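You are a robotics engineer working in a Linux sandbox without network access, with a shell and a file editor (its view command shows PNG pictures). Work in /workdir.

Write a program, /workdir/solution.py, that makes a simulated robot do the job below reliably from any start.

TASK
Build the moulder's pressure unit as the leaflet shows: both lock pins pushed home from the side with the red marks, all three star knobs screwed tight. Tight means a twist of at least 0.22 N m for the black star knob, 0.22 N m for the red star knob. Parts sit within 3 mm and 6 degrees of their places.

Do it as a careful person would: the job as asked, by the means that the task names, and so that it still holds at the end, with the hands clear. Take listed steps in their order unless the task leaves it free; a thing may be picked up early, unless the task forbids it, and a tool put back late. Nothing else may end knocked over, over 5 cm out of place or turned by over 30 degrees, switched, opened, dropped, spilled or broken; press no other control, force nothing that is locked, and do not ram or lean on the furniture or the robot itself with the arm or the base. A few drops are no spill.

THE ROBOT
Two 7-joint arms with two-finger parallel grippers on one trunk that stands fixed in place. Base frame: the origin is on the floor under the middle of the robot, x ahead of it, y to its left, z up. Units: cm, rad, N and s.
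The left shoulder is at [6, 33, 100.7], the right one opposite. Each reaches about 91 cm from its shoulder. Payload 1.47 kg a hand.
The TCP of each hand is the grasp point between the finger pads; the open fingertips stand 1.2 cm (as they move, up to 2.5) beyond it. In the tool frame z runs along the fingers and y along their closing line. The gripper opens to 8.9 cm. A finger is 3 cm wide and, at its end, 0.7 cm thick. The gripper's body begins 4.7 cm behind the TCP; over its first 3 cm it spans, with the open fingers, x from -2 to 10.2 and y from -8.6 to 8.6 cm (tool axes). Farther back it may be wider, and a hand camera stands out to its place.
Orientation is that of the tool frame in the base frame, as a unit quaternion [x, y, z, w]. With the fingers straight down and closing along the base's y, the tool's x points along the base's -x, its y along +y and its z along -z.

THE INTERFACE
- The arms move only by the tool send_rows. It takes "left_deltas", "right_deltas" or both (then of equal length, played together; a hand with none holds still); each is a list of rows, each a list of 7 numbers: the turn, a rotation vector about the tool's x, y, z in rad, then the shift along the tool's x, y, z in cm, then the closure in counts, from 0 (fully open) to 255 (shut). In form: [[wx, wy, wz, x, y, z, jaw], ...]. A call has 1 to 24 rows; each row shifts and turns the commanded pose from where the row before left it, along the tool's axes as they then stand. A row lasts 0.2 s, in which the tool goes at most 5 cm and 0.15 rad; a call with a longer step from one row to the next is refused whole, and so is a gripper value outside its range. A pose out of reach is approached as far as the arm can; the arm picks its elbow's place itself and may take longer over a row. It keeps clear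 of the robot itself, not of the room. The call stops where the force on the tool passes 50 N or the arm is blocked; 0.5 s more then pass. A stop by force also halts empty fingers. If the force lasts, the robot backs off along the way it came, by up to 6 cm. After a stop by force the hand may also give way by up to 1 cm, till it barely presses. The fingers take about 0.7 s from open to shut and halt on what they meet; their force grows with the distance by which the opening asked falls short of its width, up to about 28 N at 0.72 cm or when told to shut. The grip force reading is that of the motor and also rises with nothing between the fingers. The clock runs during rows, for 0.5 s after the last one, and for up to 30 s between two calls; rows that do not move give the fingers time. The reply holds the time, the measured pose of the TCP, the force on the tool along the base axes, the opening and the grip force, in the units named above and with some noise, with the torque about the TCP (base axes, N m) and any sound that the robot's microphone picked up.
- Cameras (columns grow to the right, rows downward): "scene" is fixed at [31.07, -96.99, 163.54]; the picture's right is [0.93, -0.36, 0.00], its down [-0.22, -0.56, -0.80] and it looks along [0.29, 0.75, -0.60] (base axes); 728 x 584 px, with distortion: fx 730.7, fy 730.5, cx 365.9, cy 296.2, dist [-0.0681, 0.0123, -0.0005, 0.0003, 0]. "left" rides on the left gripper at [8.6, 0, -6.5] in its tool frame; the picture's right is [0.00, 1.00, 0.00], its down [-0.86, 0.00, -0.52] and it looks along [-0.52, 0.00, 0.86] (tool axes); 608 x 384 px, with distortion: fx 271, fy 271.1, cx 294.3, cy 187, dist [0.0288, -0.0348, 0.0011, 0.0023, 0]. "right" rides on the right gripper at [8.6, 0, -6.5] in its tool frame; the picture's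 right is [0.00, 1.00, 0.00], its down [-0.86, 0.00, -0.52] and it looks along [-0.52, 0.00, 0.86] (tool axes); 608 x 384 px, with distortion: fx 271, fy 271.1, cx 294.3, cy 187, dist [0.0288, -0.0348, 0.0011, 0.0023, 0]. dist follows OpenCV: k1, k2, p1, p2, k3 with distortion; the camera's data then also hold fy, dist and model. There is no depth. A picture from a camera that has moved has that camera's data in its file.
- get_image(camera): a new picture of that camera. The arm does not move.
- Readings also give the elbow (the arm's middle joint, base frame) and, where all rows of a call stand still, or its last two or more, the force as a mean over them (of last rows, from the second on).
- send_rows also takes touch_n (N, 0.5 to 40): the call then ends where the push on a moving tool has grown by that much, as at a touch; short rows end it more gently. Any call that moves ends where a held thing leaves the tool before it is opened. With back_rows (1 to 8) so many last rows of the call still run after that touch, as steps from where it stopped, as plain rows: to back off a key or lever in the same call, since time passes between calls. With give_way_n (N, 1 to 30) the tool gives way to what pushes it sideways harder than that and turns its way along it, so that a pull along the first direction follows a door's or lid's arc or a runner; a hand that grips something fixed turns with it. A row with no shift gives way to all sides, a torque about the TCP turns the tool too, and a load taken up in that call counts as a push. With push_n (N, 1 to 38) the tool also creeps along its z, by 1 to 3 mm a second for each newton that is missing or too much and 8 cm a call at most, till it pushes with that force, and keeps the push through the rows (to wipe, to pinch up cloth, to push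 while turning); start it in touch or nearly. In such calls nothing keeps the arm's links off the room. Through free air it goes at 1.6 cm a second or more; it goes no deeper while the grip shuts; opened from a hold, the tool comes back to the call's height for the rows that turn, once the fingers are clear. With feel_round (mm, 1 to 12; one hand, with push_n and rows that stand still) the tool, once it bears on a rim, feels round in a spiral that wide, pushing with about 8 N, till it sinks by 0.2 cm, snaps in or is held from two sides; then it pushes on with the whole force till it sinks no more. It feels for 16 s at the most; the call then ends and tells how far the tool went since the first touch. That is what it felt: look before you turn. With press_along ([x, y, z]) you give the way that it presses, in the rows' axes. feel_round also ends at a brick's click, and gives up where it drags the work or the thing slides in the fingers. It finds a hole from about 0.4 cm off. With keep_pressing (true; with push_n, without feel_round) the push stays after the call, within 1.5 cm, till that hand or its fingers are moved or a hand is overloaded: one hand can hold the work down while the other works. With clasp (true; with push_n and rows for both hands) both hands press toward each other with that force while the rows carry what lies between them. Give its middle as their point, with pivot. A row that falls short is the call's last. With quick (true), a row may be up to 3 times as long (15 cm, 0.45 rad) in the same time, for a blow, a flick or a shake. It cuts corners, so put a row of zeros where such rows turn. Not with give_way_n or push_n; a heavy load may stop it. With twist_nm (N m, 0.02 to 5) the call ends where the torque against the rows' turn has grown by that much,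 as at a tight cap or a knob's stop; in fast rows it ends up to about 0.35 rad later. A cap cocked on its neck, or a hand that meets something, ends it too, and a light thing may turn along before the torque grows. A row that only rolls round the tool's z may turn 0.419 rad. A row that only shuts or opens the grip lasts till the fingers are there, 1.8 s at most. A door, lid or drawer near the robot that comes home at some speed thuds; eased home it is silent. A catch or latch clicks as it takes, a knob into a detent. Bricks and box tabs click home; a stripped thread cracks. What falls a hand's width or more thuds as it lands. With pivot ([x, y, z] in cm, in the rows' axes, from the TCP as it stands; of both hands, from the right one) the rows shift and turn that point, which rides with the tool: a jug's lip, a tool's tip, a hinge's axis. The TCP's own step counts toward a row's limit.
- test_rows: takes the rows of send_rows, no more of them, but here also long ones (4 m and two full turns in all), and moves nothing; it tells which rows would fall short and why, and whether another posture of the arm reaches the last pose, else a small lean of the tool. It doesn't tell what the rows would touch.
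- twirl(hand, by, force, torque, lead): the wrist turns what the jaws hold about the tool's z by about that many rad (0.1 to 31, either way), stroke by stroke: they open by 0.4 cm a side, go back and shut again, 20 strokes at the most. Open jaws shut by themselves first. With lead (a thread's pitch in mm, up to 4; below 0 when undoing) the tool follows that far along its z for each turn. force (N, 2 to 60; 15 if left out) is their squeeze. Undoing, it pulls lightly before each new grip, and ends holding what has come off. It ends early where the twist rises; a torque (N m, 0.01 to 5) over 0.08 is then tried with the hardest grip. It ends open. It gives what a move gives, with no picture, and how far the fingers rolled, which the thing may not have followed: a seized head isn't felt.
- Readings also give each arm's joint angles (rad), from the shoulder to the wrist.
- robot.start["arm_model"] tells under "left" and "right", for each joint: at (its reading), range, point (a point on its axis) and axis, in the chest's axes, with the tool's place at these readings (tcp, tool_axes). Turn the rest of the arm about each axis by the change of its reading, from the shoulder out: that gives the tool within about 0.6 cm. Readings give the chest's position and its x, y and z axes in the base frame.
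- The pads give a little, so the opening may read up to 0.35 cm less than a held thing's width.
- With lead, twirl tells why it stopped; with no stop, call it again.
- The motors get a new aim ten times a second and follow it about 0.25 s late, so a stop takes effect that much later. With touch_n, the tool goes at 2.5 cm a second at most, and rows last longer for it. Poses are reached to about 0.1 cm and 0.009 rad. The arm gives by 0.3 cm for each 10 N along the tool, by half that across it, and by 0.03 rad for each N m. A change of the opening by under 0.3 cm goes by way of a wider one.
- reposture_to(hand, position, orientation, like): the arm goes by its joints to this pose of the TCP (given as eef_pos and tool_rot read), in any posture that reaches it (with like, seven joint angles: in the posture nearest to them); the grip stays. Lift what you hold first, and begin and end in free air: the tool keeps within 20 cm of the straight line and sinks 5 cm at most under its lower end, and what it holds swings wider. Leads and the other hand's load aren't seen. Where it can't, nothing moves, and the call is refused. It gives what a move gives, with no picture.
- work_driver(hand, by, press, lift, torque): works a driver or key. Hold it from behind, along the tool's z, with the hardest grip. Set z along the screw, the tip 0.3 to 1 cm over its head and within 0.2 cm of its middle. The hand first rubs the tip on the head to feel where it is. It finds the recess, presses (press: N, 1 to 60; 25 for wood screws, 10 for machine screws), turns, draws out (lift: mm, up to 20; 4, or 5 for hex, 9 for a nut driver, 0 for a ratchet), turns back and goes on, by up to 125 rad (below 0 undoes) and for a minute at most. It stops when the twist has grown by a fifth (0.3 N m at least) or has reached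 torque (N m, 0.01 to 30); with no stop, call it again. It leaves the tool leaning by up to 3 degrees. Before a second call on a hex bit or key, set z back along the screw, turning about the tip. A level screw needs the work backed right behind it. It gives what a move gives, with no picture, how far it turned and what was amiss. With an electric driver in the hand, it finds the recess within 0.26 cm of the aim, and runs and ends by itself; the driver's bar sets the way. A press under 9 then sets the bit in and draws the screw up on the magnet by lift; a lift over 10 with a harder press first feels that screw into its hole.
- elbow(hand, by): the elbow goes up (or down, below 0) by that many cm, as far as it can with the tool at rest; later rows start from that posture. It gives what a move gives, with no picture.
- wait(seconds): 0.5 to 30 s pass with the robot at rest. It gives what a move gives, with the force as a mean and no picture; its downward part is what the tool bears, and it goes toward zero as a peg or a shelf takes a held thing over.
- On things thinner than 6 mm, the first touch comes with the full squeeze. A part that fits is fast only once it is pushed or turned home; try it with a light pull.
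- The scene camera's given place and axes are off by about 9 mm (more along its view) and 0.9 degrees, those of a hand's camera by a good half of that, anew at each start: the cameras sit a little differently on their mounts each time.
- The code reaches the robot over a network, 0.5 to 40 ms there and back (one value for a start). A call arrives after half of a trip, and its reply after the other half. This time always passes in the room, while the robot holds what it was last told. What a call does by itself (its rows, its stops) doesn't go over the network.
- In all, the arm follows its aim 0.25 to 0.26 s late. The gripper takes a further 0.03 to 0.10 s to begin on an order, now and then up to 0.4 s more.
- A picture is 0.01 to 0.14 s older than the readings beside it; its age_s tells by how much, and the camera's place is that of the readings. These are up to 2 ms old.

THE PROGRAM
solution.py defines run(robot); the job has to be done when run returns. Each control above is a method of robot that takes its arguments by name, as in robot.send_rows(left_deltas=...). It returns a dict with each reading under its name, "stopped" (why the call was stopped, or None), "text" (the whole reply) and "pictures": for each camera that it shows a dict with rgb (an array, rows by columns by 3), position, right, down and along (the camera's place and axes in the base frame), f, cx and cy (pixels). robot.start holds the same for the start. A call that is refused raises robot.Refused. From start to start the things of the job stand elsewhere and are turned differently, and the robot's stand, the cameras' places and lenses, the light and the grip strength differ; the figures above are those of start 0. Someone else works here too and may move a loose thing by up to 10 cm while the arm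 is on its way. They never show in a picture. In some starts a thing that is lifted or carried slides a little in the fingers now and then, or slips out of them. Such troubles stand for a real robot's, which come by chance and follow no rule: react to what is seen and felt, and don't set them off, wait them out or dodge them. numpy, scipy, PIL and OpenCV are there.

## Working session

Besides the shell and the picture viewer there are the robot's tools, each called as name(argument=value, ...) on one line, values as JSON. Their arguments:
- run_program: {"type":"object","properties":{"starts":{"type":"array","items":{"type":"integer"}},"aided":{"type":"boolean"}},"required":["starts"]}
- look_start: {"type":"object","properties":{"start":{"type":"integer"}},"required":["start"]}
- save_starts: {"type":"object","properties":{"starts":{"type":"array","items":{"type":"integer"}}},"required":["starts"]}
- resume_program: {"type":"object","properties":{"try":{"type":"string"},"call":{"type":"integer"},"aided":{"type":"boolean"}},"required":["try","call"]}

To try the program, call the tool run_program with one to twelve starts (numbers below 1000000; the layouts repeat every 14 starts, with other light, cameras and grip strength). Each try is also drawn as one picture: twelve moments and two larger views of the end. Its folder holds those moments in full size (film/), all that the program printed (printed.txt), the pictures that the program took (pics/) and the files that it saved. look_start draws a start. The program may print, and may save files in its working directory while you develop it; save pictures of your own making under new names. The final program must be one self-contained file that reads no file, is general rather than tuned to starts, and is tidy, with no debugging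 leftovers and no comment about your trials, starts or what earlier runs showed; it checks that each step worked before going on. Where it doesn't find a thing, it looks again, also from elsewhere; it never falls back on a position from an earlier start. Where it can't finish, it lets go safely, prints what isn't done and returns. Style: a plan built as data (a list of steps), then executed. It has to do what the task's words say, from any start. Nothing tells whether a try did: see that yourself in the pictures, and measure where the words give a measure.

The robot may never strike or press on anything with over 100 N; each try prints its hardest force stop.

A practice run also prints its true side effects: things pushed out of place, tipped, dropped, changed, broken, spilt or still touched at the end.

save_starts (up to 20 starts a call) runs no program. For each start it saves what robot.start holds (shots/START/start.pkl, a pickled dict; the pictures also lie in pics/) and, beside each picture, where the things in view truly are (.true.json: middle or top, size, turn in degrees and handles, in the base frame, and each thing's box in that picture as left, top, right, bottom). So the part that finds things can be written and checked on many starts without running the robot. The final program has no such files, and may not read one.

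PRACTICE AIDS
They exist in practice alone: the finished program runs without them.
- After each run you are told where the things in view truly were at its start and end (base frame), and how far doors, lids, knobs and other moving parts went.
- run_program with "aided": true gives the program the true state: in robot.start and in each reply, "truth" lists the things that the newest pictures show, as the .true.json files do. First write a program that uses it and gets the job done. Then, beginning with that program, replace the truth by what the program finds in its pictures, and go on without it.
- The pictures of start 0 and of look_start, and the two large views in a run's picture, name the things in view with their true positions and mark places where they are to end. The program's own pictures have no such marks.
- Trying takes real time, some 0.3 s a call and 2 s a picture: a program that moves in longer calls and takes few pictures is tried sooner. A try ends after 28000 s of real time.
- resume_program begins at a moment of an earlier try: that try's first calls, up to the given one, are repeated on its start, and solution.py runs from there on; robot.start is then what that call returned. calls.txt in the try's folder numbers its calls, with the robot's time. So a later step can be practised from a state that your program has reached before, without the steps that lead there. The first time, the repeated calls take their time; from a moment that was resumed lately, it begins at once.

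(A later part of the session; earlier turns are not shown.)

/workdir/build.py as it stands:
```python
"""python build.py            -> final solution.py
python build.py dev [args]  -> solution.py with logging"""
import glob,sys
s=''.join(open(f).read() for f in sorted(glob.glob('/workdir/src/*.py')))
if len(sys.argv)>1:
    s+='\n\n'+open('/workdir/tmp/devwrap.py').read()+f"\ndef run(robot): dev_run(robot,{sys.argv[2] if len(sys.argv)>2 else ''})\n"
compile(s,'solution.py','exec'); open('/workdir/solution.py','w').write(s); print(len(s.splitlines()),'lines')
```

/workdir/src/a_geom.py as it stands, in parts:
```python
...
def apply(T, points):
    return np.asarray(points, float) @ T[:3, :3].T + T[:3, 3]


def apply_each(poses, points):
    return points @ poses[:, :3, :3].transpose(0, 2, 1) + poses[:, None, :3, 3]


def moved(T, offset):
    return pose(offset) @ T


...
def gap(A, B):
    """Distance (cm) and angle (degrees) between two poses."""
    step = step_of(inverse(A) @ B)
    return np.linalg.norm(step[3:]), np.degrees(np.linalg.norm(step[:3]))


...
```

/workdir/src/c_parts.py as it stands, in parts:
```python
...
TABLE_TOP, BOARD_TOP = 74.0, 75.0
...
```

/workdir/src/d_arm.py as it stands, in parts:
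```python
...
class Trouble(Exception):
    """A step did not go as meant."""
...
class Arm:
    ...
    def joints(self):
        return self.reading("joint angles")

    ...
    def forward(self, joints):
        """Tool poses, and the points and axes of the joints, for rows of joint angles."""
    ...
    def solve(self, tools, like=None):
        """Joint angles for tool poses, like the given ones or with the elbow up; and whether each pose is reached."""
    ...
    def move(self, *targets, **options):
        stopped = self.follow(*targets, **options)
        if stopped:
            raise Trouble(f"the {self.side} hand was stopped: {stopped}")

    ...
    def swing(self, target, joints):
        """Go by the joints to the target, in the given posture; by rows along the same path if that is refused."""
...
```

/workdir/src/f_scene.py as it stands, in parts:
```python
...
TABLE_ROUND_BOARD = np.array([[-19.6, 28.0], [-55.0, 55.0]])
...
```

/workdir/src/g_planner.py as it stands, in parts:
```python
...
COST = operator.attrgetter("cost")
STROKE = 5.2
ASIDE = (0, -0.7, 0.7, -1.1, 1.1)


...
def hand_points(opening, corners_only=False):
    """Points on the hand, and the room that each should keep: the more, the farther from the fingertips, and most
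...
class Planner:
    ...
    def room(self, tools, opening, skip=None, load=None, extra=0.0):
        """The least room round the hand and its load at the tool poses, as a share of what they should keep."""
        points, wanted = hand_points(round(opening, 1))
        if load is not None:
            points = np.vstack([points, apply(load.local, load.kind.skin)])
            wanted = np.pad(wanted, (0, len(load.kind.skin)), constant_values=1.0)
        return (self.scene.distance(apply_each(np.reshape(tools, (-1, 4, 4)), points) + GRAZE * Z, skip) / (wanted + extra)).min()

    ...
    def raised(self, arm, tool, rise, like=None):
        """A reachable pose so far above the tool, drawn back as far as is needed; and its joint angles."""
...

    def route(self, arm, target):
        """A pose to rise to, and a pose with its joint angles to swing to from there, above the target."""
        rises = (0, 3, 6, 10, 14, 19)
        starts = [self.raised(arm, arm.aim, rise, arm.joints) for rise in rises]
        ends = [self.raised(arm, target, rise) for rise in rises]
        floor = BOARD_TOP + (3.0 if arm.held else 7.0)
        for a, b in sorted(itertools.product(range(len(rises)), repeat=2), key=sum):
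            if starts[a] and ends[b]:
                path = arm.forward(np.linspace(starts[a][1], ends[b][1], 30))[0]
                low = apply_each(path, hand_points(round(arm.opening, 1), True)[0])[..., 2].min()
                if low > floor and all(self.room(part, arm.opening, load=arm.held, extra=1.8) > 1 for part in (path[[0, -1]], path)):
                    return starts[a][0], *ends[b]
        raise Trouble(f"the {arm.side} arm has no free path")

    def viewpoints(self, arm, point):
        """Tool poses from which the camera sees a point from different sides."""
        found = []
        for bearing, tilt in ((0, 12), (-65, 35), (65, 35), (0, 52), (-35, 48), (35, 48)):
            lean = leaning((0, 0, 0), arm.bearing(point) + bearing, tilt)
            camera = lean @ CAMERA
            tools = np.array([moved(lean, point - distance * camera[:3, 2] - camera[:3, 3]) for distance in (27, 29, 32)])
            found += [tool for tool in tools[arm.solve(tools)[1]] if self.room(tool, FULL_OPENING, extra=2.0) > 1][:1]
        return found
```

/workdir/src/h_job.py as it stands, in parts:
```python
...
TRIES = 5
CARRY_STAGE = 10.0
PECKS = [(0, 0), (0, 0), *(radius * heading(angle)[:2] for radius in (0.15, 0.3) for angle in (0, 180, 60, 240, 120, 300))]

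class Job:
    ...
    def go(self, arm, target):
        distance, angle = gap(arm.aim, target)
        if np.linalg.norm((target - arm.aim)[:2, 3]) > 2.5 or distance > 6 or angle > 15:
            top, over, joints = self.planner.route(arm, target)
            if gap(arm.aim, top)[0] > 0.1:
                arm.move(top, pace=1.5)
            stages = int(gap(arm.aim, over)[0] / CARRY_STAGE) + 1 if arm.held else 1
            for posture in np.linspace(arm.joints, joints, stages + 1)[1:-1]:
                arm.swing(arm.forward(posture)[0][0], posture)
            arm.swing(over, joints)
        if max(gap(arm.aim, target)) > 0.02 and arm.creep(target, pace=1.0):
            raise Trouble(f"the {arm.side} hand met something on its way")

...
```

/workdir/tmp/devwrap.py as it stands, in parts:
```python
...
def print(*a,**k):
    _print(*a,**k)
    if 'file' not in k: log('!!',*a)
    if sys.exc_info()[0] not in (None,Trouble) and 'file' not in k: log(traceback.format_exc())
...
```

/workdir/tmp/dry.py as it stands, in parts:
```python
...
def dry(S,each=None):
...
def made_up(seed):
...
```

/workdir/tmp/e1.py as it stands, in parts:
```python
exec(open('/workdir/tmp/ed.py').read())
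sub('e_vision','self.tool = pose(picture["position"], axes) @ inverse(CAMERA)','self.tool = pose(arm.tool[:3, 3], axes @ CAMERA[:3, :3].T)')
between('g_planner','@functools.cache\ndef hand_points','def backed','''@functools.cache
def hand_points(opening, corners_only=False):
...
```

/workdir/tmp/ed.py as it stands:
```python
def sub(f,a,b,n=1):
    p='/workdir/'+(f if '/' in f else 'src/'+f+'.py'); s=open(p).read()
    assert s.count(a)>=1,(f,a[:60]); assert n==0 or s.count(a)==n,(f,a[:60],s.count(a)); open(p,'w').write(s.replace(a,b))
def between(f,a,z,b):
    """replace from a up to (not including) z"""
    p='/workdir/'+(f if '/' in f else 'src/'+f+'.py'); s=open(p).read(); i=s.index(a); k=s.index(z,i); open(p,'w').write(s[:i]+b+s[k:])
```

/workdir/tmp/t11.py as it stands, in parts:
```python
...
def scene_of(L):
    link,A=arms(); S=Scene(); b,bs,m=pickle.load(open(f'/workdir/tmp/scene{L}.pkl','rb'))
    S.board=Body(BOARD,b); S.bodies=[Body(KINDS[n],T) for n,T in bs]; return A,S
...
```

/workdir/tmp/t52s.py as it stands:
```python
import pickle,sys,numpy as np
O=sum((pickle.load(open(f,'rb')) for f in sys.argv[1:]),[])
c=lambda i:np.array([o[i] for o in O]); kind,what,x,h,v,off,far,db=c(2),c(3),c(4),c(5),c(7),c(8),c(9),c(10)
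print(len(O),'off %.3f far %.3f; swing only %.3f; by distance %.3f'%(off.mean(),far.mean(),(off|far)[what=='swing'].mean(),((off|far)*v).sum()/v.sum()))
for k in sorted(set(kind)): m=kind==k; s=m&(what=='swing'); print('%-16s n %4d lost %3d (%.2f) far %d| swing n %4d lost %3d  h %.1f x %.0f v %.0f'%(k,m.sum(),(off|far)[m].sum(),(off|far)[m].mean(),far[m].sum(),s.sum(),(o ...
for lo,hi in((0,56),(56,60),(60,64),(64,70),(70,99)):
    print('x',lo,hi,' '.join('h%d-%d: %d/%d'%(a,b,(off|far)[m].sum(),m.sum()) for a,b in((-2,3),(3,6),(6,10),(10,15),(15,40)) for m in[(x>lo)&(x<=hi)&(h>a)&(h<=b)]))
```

```bash
cd /workdir; export OMP_NUM_THREADS=1 OPENBLAS_NUM_THREADS=1; cat tmp/devwrap.py; python - <<'E'
exec(open('tmp/ed.py').read())
between('g_planner','    def route(self, arm, target):','    def viewpoints(','''    def is_clear(self, arm, first, last, samples):
        """Whether the hand and its load keep well clear of things as the joints go from one posture to another."""
        path = arm.forward(np.linspace(first, last, samples))[0]
        low = apply_each(path, hand_points(round(arm.opening, 1), True)[0])[..., 2].min()
        return low > BOARD_TOP + (3.0 if arm.held else 7.0) and all(
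            self.room(tools, arm.opening, load=arm.held, extra=1.8) > 1 for tools in (path[[0, -1]], path))

    def route(self, arm, target):
        """Poses with their joint angles: one to rise to, and those to swing through to above the target."""
        rises = (0, 3, 6, 10, 14, 19)
        starts = [self.raised(arm, arm.aim, rise, arm.joints) for rise in rises]
        ends = [self.raised(arm, target, rise) for rise in rises]
        for a, b in sorted(itertools.product(range(len(rises)), repeat=2), key=sum):
            if starts[a] and ends[b] and self.is_clear(arm, starts[a][1], ends[b][1], 30):
                return self.low_route(arm, starts[:a + 1], ends[:b + 1]) if arm.held else [starts[a], ends[b]]
        raise Trouble(f"the {arm.side} arm has no free path")

    def low_route(self, arm, starts, ends):
        """A route for a load, made from the clear one between the last of the starts and of the ends. It goes in short
        stages, low and away from the table's edge, so that a part that slips stays on the table."""
        count = int(gap(starts[-1][0], ends[-1][0])[0] / CARRY_STAGE) + 2
        postures = np.linspace(starts[-1][1], ends[-1][1], count)[1:-1]
        stages = [starts[-1], *zip(arm.forward(postures)[0], postures), ends[-1]]
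        inland = self.scene.board.local[0, 3] + TABLE_ROUND_BOARD[0, 0] + EDGE_MARGIN

        def variants(tool, posture):
            tools = np.array([moved(tool, (ahead, 0, -down)) for ahead in (0, 3, 6) for down in range(0, 17, 2)])
            (joints, reached), (x, _, z) = arm.solve(tools, posture), (tools @ arm.held.local)[:, :3, 3].T
            risk = z + 1.5 * np.maximum(inland - x, 0)
            return [(tools[i], joints[i]) for i in np.argsort(risk, kind="stable") if reached[i] and risk[i] < risk[0]]

        for k, choices in enumerate([starts, *itertools.starmap(variants, stages[1:-1]), ends]):
            neighbours = [stages[n][1] for n in (k - 1, k + 1) if 0 <= n < count]
            clear = (choice for choice in choices if choice and all(self.is_clear(arm, choice[1], other, 7) for other in neighbours))
            stages[k] = next(clear, stages[k])
        return stages

''')
sub('g_planner','STROKE = 5.2\n','STROKE = 5.2\nCARRY_STAGE, EDGE_MARGIN = 9.0, 14.0\n')
sub('h_job','CARRY_STAGE = 10.0\n','')
between('h_job','            top, over, joints = self.planner.route','        if max(gap(arm.aim, target)) > 0.02','''            (top, _), *stages = self.planner.route(arm, target)
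            if gap(arm.aim, top)[0] > 0.1:
                arm.move(top, pace=1.5)
            for stage in stages:
                arm.swing(*stage)
''')
E
(timeout 570 python tmp/t52.py 'range(7)' tmp/mc1a.pkl > tmp/mc_a.txt 2>&1 &); timeout 570 python tmp/t52.py 'range(7,14)' tmp/mc1b.pkl; sleep 20; cat tmp/mc_a.txt; python tmp/t52s.py tmp/mc1a.pkl tmp/mc1b.pkl
```

```text
# dev-only logging: wraps the job's methods, saves pictures and states
import pickle,time,traceback,sys
np.set_printoptions(precision=2,suppress=True,linewidth=200)
DEV=dict(swings=1,pics=[],truth=[],calls=0,t0=time.time(),states={})
NAMES={'moulder bed':BED,'side guide':GUIDE,'bridge upright':UPRIGHT,'lock pin':PIN,'nylon washer':WASHER,'pressure plate':PLATE,'gap sleeve':SLEEVE,'bridge bar':BAR,'black star knob':BLACK_KNOB,'red star knob':RED_KNOB,'blue parts board':BOARD}
KINDS={k.name:k for k in NAMES.values()}
LOG=open('log.txt','w')
def log(*a):
    j=DEV.get('job'); t=j.arms[0].link.readings['time_s'] if j else 0
    print(f"[{DEV['calls']} {t:.0f}s]",*a,file=LOG,flush=True)
_print=print
def print(*a,**k):
    _print(*a,**k)
    if 'file' not in k: log('!!',*a)
    if sys.exc_info()[0] not in (None,Trouble) and 'file' not in k: log(traceback.format_exc())
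def err(body):
    ts=[t for t in DEV['truth'] if NAMES.get(t['name']) is body.kind]
    if not ts: return ''
    T=body.pose_in(); c=apply(T,body.kind.shape.middle); t=min(ts,key=lambda t:np.linalg.norm(t['centre']-c))
    yaw='' if body.kind.round else ' y%.1f'%((yaw_of(T)-t['yaw']+90)%180-90)
    return f"err{c-t['centre']} t{angle_between(T[:3,2],Z):.0f}/{t['tilt']}{yaw}"
def snapshot(j):
    B=j.scene.bodies
    par=lambda b:None if b.parent is None else b.parent.side if isinstance(b.parent,Arm) else B.index(b.parent) if b.parent in B else None
    seats=[s.arguments[0] if s.arguments else None for s in PLAN]
    return dict(board=j.scene.board and j.scene.board.local,bodies=[(b.kind.name,b.local,par(b)) for b in B],seated={seats.index(s):B.index(b) for s,b in j.seated.items() if b in B},
        arms={a.side:(a.camera.local,list(a.board_colours),a.jaw,a.held_width,a.aim) for a in j.arms},calls=DEV['calls'])
def restore(j,st):
    A={a.side:a for a in j.arms}; j.scene.board=None if st['board'] is None else Body(BOARD,st['board']); B=j.scene.bodies=[Body(KINDS[n],T) for n,T,_ in st['bodies']]
    for a in j.arms: a.held=None
    for b,(_,_,p) in zip(B,st['bodies']):
        b.parent=None if p is None else A[p] if isinstance(p,str) else B[p]
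        if isinstance(p,str): A[p].held=b
    j.seated={PLAN[i].arguments[0]:B[k] for i,k in st['seated'].items()}
    for s,(c,bc,jaw,w,aim) in st['arms'].items(): a=A[s]; a.camera.local,a.board_colours,a.jaw,a.held_width,a.aim=c,list(bc),jaw,w,aim
def wrap(cls,name,after=None,before=None):
    f=getattr(cls,name)
    def g(self,*a,**k):
        pre=before(self,*a,**k) if before else None
        r=f(self,*a,**k)
        if after: after(self,r,pre,*a,**k)
        return r
    setattr(cls,name,g)
def on_call(self,r,pre,control,**k):
    DEV['calls']+=1
    if control=='get_image':
        DEV['truth']=r.get('truth') or []; s=k['camera']; p=dict(r['pictures'][s]); p['rgb']=cv2.imencode('.png',p['rgb'])[1]
        p.update(cam=s,truth=DEV['truth'],readings={k:v for k,v in self.readings.items() if k.startswith(('left','right'))},state=snapshot(DEV['job']))
        with open('pics.pkl','ab') as f: pickle.dump(p,f)
        DEV['pics'].append(1)
    elif r['stopped'] and 'as was asked' not in r['stopped']: log('   stop:',r['stopped'][:150])
    for w in('thud','crack','click'):
        if w in r['text']: i=r['text'].index(w); log('   SOUND',r['text'][max(0,i-60):i+60].replace('\n',' '))
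wrap(Link,'call',on_call)
pic=lambda:f"#{len(DEV['pics'])-1}"
def lean(T,arm): return "(%.0f,%.0f h%.0f)"%(*np.degrees(np.arcsin(T[2,:2].clip(-1,1))),(yaw_of(T@turn(Z,90))+90-arm.bearing(T[:3,3])+180)%360-180)
wrap(Scene,'search',lambda s,r,p,kind,*a,**k:log(f"  search {kind.name} {pic()} {r[1]:.2f}",r[0] and (r[0].local[:3,3],err(r[0]))) if len(a[0])!=8 or r[1]<0.5 else 0)
wrap(Scene,'track_unit',lambda s,r,p,v,*a,**k:log(f"  unit {pic()} {r:.2f} moved",step_of(inverse(p)@s.one(BED).local)[2:]*[57.3,1,1,1],err(s.one(BED))) if DEV.get('lastunit') is not v and not DEV.update(lastunit=v) else 0,lambda s,*a,**k:s.one(BED).local)
def moved_by(part,p):
    d=step_of(part.kind.nearest_like(part.local,p)@inverse(p)); c=apply(part.local,part.kind.shape.middle)-apply(p,part.kind.shape.middle); return f"d{c} r{np.degrees(d[:3]).round(1)}"
wrap(Scene,'track_held',lambda s,r,p,v,part,*a:log(f"  held {pic()} {r:.2f}",moved_by(part,p),err(part),'open',v.arm.opening),lambda s,v,part,*a:part.local)
wrap(Scene,'track_placed',lambda s,r,p,v,part,seat:log(f"  placed {pic()} {r:.2f}",moved_by(part,p),err(part)),lambda s,v,part,seat:part.local)
wrap(Job,'pick',lambda j,r,p,c:log('  picked' if r else '  replan',c.arm.opening),lambda j,c:log(f" pick {c.part.kind.name} {c.arm.side} {c.cost:.1f} at {c.part.local[:3,3]}",lean(c.part.local@c.grip,c.arm),lean(c.goal,c.arm)))
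wrap(Job,'press_in',lambda j,r,p,arm,seat,goal:log('  press_in',r,'off',(arm.tool-goal)[:3,3],'F',arm.reading('contact_force'),'M',arm.reading('moment')))
wrap(Job,'inspect',lambda j,r,p,arm,seat,out:log('  inspect out %.2f'%r) if seat.kind is PIN or abs(r-out)>.12 else 0)
wrap(Arm,'creep',lambda a,r,p,*t,**k:log('   touch' if r else '   NOtouch',k.get('touch',6),'short',(a.tool-t[-1])[:3,3],'F',a.reading('contact_force')) if r or k.get('pace')==0.15 else 0)
wrap(Arm,'creep',lambda a,r,p,*t,**k:DEV.update(creep=(t[-1],a.tool)))
wrap(Arm,'set_opening',lambda a,r,p,o:log('   shut',a.opening,'before',step_of(inverse(DEV['creep'][0])@DEV['creep'][1])[3:],'after',step_of(inverse(DEV['creep'][0])@a.tool)*np.r_[[57]*3,1,1,1],'F',a.reading('contact_force')) if o==0 and gap(DEV['creep'][0],a.tool)[0]<1 else 0)
wrap(Job,'push_pin',lambda j,r,p,seat,push:log('  pushed, felt out %.2f'%r,push.arm.side,lean(push.goal,push.arm)))
wrap(Arm,'swing',lambda a,r,p,*t:log('   swing %.0f cm %.1f s'%(gap(p[0],a.tool)[0],a.link.readings['time_s']-p[1])) if a.held and DEV.get('swings') else 0,lambda a,*t:(a.tool,a.link.readings['time_s']))
wrap(Arm,'twist',lambda a,r,p:DEV.setdefault('tw',[]).append(r))
wrap(Job,'tighten',lambda j,r,p,arm:log('  tighten',r,np.array(DEV.pop('tw'))))
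wrap(Job,'run_down',lambda j,r,p,arm,start,t:log('  run_down',arm.side,lean(start,arm),'calls',DEV['calls']-p),lambda *a:DEV['calls'])
wrap(Job,'__init__',lambda j,r,p,robot:DEV.update(job=j))
def on_step(j,step):
    n=PLAN.index(step); log(f"== {n} {step.name} real {time.time()-DEV['t0']:.0f}"); DEV['states'][n]=snapshot(j); pickle.dump(DEV['states'],open('states.pkl','wb'))
wrap(Job,'attempt',None,on_step)
def dev_run(robot,resume=None,last=99):
    if 'arm_model' not in robot.start: robot.start['arm_model']=pickle.load(open('/workdir/shots/0/start.pkl','rb'))['arm_model']
    job=Job(robot); first=0
    if resume:
        st=pickle.load(open(f'/workdir/runs/{resume[0]}/states.pkl','rb'))[resume[1]]; restore(job,st); first=resume[1]; DEV['calls']=st['calls']
    try:
        for step in PLAN[first:last+1]:
            if not job.attempt(step): print('Not done',step.name); break
        job.withdraw(); log('end real %.0f'%(time.time()-DEV['t0']))
    except Exception: print(traceback.format_exc())
7 held 242 s total 526 (1.35, 14) 14:r6.1 via14
8 held 244 s total 528 (2.03, 15) via15
9 held 228 s total 494 (2.03, 10) 
10 held 238 s total 509 (2.35, 15) slide10
11 held 234 s total 490 (1.79, 9) 
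12 held 236 s total 505 (2.34, 15) 
13 held 228 s total 490 (2.48, 9) 
0 held 233 s total 481 (1.87, 10) 
1 held 232 s total 499 (2.44, 9) 
2 held 232 s total 494 (2.22, 14) 
3 held 245 s total 522 (1.99, 9) 1:l10.8 slide1
4 held 231 s total 496 (2.08, 10) 
5 held 247 s total 512 (2.21, 4) slide10
6 held 230 s total 493 (1.94, 10) 
1594 off 0.046 far 0.011; swing only 0.021; by distance 0.028
black star knob  n  226 lost  34 (0.15) far 8| swing n   89 lost   3  h 7.9 x 72 v 7
bridge bar       n   97 lost   2 (0.02) far 0| swing n   29 lost   1  h 10.8 x 76 v 5
gap sleeve       n  114 lost   5 (0.04) far 0| swing n   37 lost   0  h 6.5 x 72 v 8
lock pin         n  273 lost   9 (0.03) far 0| swing n   96 lost   2  h 8.7 x 65 v 7
pressure plate   n  112 lost   0 (0.00) far 0| swing n   22 lost   0  h 11.6 x 68 v 7
red star knob    n  106 lost  17 (0.16) far 7| swing n   38 lost   3  h 7.5 x 75 v 8
side guide       n  272 lost   0 (0.00) far 0| swing n   84 lost   0  h 8.5 x 70 v 7
upright          n  201 lost   9 (0.04) far 0| swing n   55 lost   0  h 7.2 x 66 v 7
washer           n  193 lost  14 (0.07) far 2| swing n   62 lost   2  h 8.4 x 76 v 8
x 0 56 h-2-3: 0/10 h3-6: 3/14 h6-10: 6/9 h10-15: 5/16 h15-40: 9/12
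x 56 60 h-2-3: 0/58 h3-6: 0/57 h6-10: 3/53 h10-15: 9/65 h15-40: 3/19
x 60 64 h-2-3: 0/29 h3-6: 0/43 h6-10: 0/19 h10-15: 1/27 h15-40: 3/15
x 64 70 h-2-3: 0/18 h3-6: 0/125 h6-10: 0/123 h10-15: 11/210 h15-40: 26/155
x 70 99 h-2-3: 0/77 h3-6: 0/207 h6-10: 0/88 h10-15: 4/89 h15-40: 7/56
```

```bash
cd /workdir; export OMP_NUM_THREADS=1 OPENBLAS_NUM_THREADS=1; python - <<'E'
exec(open('tmp/ed.py').read())
between('g_planner','            (joints, reached), (x, _, z) = arm.solve','        for k, choices in enumerate(','''            joints, reached = arm.solve(tools, posture)
            x, _, z = apply_each(tools @ arm.held.local, arm.held.kind.skin).min(1).T
            risk = z + 1.5 * np.maximum(inland - x, 0)
            better = reached & (risk < risk[0]) & (z > BOARD_TOP + CARRY_HEIGHT)
            return [(tools[i], joints[i]) for i in np.argsort(risk, kind="stable") if better[i]]

''')
sub('g_planner','CARRY_STAGE, EDGE_MARGIN = 9.0, 14.0','CARRY_STAGE, CARRY_HEIGHT, EDGE_MARGIN = 9.0, 4.2, 13.0')
sub('g_planner','for ahead in (0, 3, 6) for down in range(0, 17, 2)])','for ahead in (0, 3, 6) for down in np.arange(0, 16, 1.5)])')
E
cat > tmp/t54.py <<'E'
exec(open('/workdir/tmp/dry.py').read().split("if __name__=='__main__':\n    for key")[0])
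f=Planner.low_route; TS=[]; ST=[]
def g(P,arm,s,e):
    t=time.time(); r=f(P,arm,s,e); TS.append(time.time()-t)
    ST.extend((gap(a[0],b[0])[0],np.abs(a[1]-b[1]).max()) for a,b in zip(r,r[1:]))
    if len(sys.argv)>2: print(arm.held.kind.name,' '.join('(%.0f %.0f %.0f)'%(*(T@arm.held.local)[:2,3],apply(T@arm.held.local,arm.held.kind.skin)[:,2].min()-75) for T,_ in r))
    return r
Planner.low_route=g
for key in eval(sys.argv[1]):
    R=dry(scene_of(key)[1] if key<14 else made_up(key)); print(key,R.worst,' '.join(R.notes))
print('time',np.percentile(TS,[50,90,100]),'stage cm, rad',np.percentile(ST,[50,90,100],axis=0).T)
E
python tmp/t54.py '[5,2]' v & python tmp/t54.py 'range(100,116)' > tmp/o.txt; wait; cat tmp/o.txt
```

```text
upright (59 -16 12) (71 -9 5) (69 -1 5) (76 7 4) (75 15 11)
upright (59 -10 5) (65 -1 4) (64 6 5) (56 13 11)
lock pin (58 -22 6) (64 -16 4) (69 -9 5) (73 -1 6) (76 7 14)
lock pin (58 -27 6) (65 -24 5) (66 -18 4) (64 -8 5) (57 4 14)
side guide (63 59 4) (71 53 6) (72 45 5) (74 35 8) (80 25 9) (71 15 20)
side guide (78 36 5) (76 30 5) (78 24 6) (70 18 16) (60 13 13)
pressure plate (60 37 5) (70 29 6) (65 22 13) (66 14 14)
gap sleeve (76 -15 5) (75 -7 5) (73 0 6) (76 7 6) (66 14 18)
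bridge bar (80 26 12) (79 20 12) (77 17 13) (66 14 19)
washer (81 -11 6) (81 -4 6) (80 3 4) (81 9 9) (75 15 19)
washer (81 -17 6) (77 -9 5) (72 -2 5) (70 4 5) (65 9 12) (56 13 19)
black star knob (57 -34 4) (68 -28 6) (70 -20 5) (74 -12 5) (76 -5 5) (76 3 5) (79 9 10) (75 15 19)
black star knob (74 -24 5) (72 -16 5) (70 -8 5) (66 -1 4) (67 6 9) (56 13 19)
red star knob (64 -35 4) (68 -27 5) (70 -19 6) (71 -11 5) (71 -2 4) (75 6 7) (66 14 18)
5 (2.1, 12) slide10
upright (59 -14 5) (65 -9 5) (70 -3 11)
upright (59 -21 5) (66 -14 5) (64 -7 10) (65 0 12) (67 8 4) (61 16 11)
lock pin (58 -32 6) (64 -26 5) (65 -20 5) (66 -13 6) (62 -6 14)
lock pin (58 -27 6) (63 -20 4) (64 -13 4) (60 -5 11) (61 4 6) (54 12 14)
side guide (61 32 5) (71 25 8) (73 17 5) (71 9 6) (68 1 13)
side guide (77 35 5) (75 29 6) (76 22 4) (74 17 5) (63 12 16)
pressure plate (60 48 4) (69 42 5) (71 35 4) (73 28 7) (73 21 5) (73 14 8) (65 7 21)
gap sleeve (54 -38 4) (65 -32 5) (66 -25 4) (65 -17 5) (67 -9 11) (67 -1 16) (65 7 18)
bridge bar (81 5 6) (81 3 6) (78 4 7) (65 7 19)
washer (80 -22 6) (78 -15 5) (77 -9 5) (70 -3 19)
washer (80 -15 6) (81 -8 6) (78 -1 6) (74 5 9) (69 11 12) (61 16 19)
black star knob (70 -44 4) (78 -36 5) (79 -28 5) (74 -19 5) (78 -11 5) (70 -3 19)
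black star knob (72 -36 4) (79 -29 5) (77 -21 5) (73 -14 4) (78 -6 12) (75 1 12) (72 9 12) (61 16 19)
red star knob (74 -27 5) (75 -20 4) (80 -13 5) (78 -6 12) (75 0 14) (65 7 18)
2 (2.22, 14) 
time [0.06 0.11 0.17] stage cm, rad [[ 8.51 13.28 18.15]
 [ 0.31  0.62  0.85]]
100 (1.94, 14) slide1
101 (2.18, 10) 
102 (2.45, 12) FAIL screw on black star knob 2: there is no way to take the black star knob
103 (2.24, 11) via4 nopush16
104 (2.44, 12) 
105 (1.25, 4) via4 nopush17
106 (1.76, 9) slide10
107 (2.44, 14) 
108 (1.35, 14) via5 via14 via15 nopush17
109 (1.87, 7) via7 slide10 via15
110 (1.77, 15) slide10 via15
111 (2.07, 10) 
112 (2.37, 15) 
113 (2.28, 14) slide10
114 (2.27, 12) via4 nopush16
115 (1.47, 15) 
time [0.06 0.11 0.16] stage cm, rad [[ 8.55 13.64 20.46]
 [ 0.3   0.62  1.46]]
```

```bash
cd /workdir; export OMP_NUM_THREADS=1 OPENBLAS_NUM_THREADS=1; python - <<'E'
exec(open('tmp/ed.py').read())
between('g_planner','        for k, choices in enumerate([starts,','    def viewpoints(','''        def joins(stage, other):
            return gap(stage[0], other[0])[0] < 1.5 * CARRY_STAGE and self.is_clear(arm, stage[1], other[1], 7)

        for k, choices in 2 * list(enumerate([starts, *itertools.starmap(variants, stages[1:-1]), ends])):
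            neighbours = stages[:k][-1:] + stages[k + 1:k + 2]
            stages[k] = next((choice for choice in choices if choice and all(joins(choice, other) for other in neighbours)), stages[k])
        return stages

''')
E
sed -n '/def is_clear/,/def viewpoints/p' src/g_planner.py
python tmp/t54.py '[5]' v & python tmp/t54.py 'range(14)' > tmp/o.txt; wait; cat tmp/o.txt
```

```text
    def is_clear(self, arm, first, last, samples):
        """Whether the hand and its load keep well clear of things as the joints go from one posture to another."""
        path = arm.forward(np.linspace(first, last, samples))[0]
        low = apply_each(path, hand_points(round(arm.opening, 1), True)[0])[..., 2].min()
        return low > BOARD_TOP + (3.0 if arm.held else 7.0) and all(
            self.room(tools, arm.opening, load=arm.held, extra=1.8) > 1 for tools in (path[[0, -1]], path))

    def route(self, arm, target):
        """Poses with their joint angles: one to rise to, and those to swing through to above the target."""
        rises = (0, 3, 6, 10, 14, 19)
        starts = [self.raised(arm, arm.aim, rise, arm.joints) for rise in rises]
        ends = [self.raised(arm, target, rise) for rise in rises]
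        for a, b in sorted(itertools.product(range(len(rises)), repeat=2), key=sum):
            if starts[a] and ends[b] and self.is_clear(arm, starts[a][1], ends[b][1], 30):
                return self.low_route(arm, starts[:a + 1], ends[:b + 1]) if arm.held else [starts[a], ends[b]]
        raise Trouble(f"the {arm.side} arm has no free path")

    def low_route(self, arm, starts, ends):
        """A route for a load, made from the clear one between the last of the starts and of the ends. It goes in short
        stages, low and away from the table's edge, so that a part that slips stays on the table."""
        count = int(gap(starts[-1][0], ends[-1][0])[0] / CARRY_STAGE) + 2
        postures = np.linspace(starts[-1][1], ends[-1][1], count)[1:-1]
        stages = [starts[-1], *zip(arm.forward(postures)[0], postures), ends[-1]]
        inland = self.scene.board.local[0, 3] + TABLE_ROUND_BOARD[0, 0] + EDGE_MARGIN

        def variants(tool, posture):
            tools = np.array([moved(tool, (ahead, 0, -down)) for ahead in (0, 3, 6) for down in np.arange(0, 16, 1.5)])
            joints, reached = arm.solve(tools, posture)
            x, _, z = apply_each(tools @ arm.held.local, arm.held.kind.skin).min(1).T
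            risk = z + 1.5 * np.maximum(inland - x, 0)
            better = reached & (risk < risk[0]) & (z > BOARD_TOP + CARRY_HEIGHT)
            return [(tools[i], joints[i]) for i in np.argsort(risk, kind="stable") if better[i]]

        def joins(stage, other):
            return gap(stage[0], other[0])[0] < 1.5 * CARRY_STAGE and self.is_clear(arm, stage[1], other[1], 7)

        for k, choices in 2 * list(enumerate([starts, *itertools.starmap(variants, stages[1:-1]), ends])):
            neighbours = stages[:k][-1:] + stages[k + 1:k + 2]
            stages[k] = next((choice for choice in choices if choice and all(joins(choice, other) for other in neighbours)), stages[k])
        return stages

    def viewpoints(self, arm, point):
upright (59 -16 12) (68 -9 7) (69 -1 5) (76 7 4) (75 15 11)
upright (59 -10 5) (65 -1 4) (64 6 5) (56 13 11)
lock pin (58 -22 6) (64 -16 4) (69 -9 5) (73 -1 6) (76 7 14)
lock pin (58 -27 6) (65 -24 5) (66 -18 4) (61 -8 9) (57 4 14)
side guide (63 59 4) (71 53 6) (72 45 5) (74 35 8) (77 25 12) (71 15 20)
side guide (78 36 5) (76 30 5) (75 24 6) (73 18 16) (60 13 13)
pressure plate (60 37 5) (70 29 6) (65 22 13) (66 14 14)
gap sleeve (76 -15 5) (75 -7 5) (73 0 6) (70 7 8) (66 14 18)
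bridge bar (82 25 5) (79 20 12) (77 17 13) (66 14 19)
washer (81 -11 6) (81 -4 6) (80 3 4) (81 9 9) (75 15 19)
washer (81 -17 6) (77 -9 5) (72 -2 5) (70 4 5) (65 9 12) (56 13 19)
black star knob (57 -34 4) (68 -28 6) (70 -20 5) (74 -12 5) (76 -5 5) (76 3 5) (79 9 10) (75 15 19)
black star knob (74 -24 5) (72 -16 5) (70 -8 5) (66 -1 4) (64 6 12) (56 13 19)
red star knob (64 -35 4) (68 -27 5) (70 -19 6) (71 -11 5) (71 -2 4) (69 6 8) (66 14 18)
5 (2.1, 12) slide10
time [0.12 0.16 0.19] stage cm, rad [[ 8.54 12.6  13.46]
 [ 0.35  0.72  0.85]]
0 (2.39, 15) 
1 (2.32, 14) 
2 (2.22, 14) 
3 (1.99, 9) 1:l10.8 slide1
4 (2.33, 14) 
5 (2.1, 12) slide10
6 (2.4, 15) 
7 (1.33, 14) 14:r6.1 via14
8 (2.03, 15) via15
9 (2.4, 14) 
10 (2.31, 15) slide10
11 (2.73, 8) 
12 (2.4, 15) 
13 (2.53, 10) 
time [0.14 0.23 0.36] stage cm, rad [[ 8.86 12.59 15.56]
 [ 0.25  0.56  1.25]]
```

```bash
cd /workdir; python build.py dev; rm -rf tmp/src_022; cp -r src tmp/src_022; df -h /workdir | tail -1
```

```text
2355 lines
/dev/vda        252G  2.7G   79G   4% /
```

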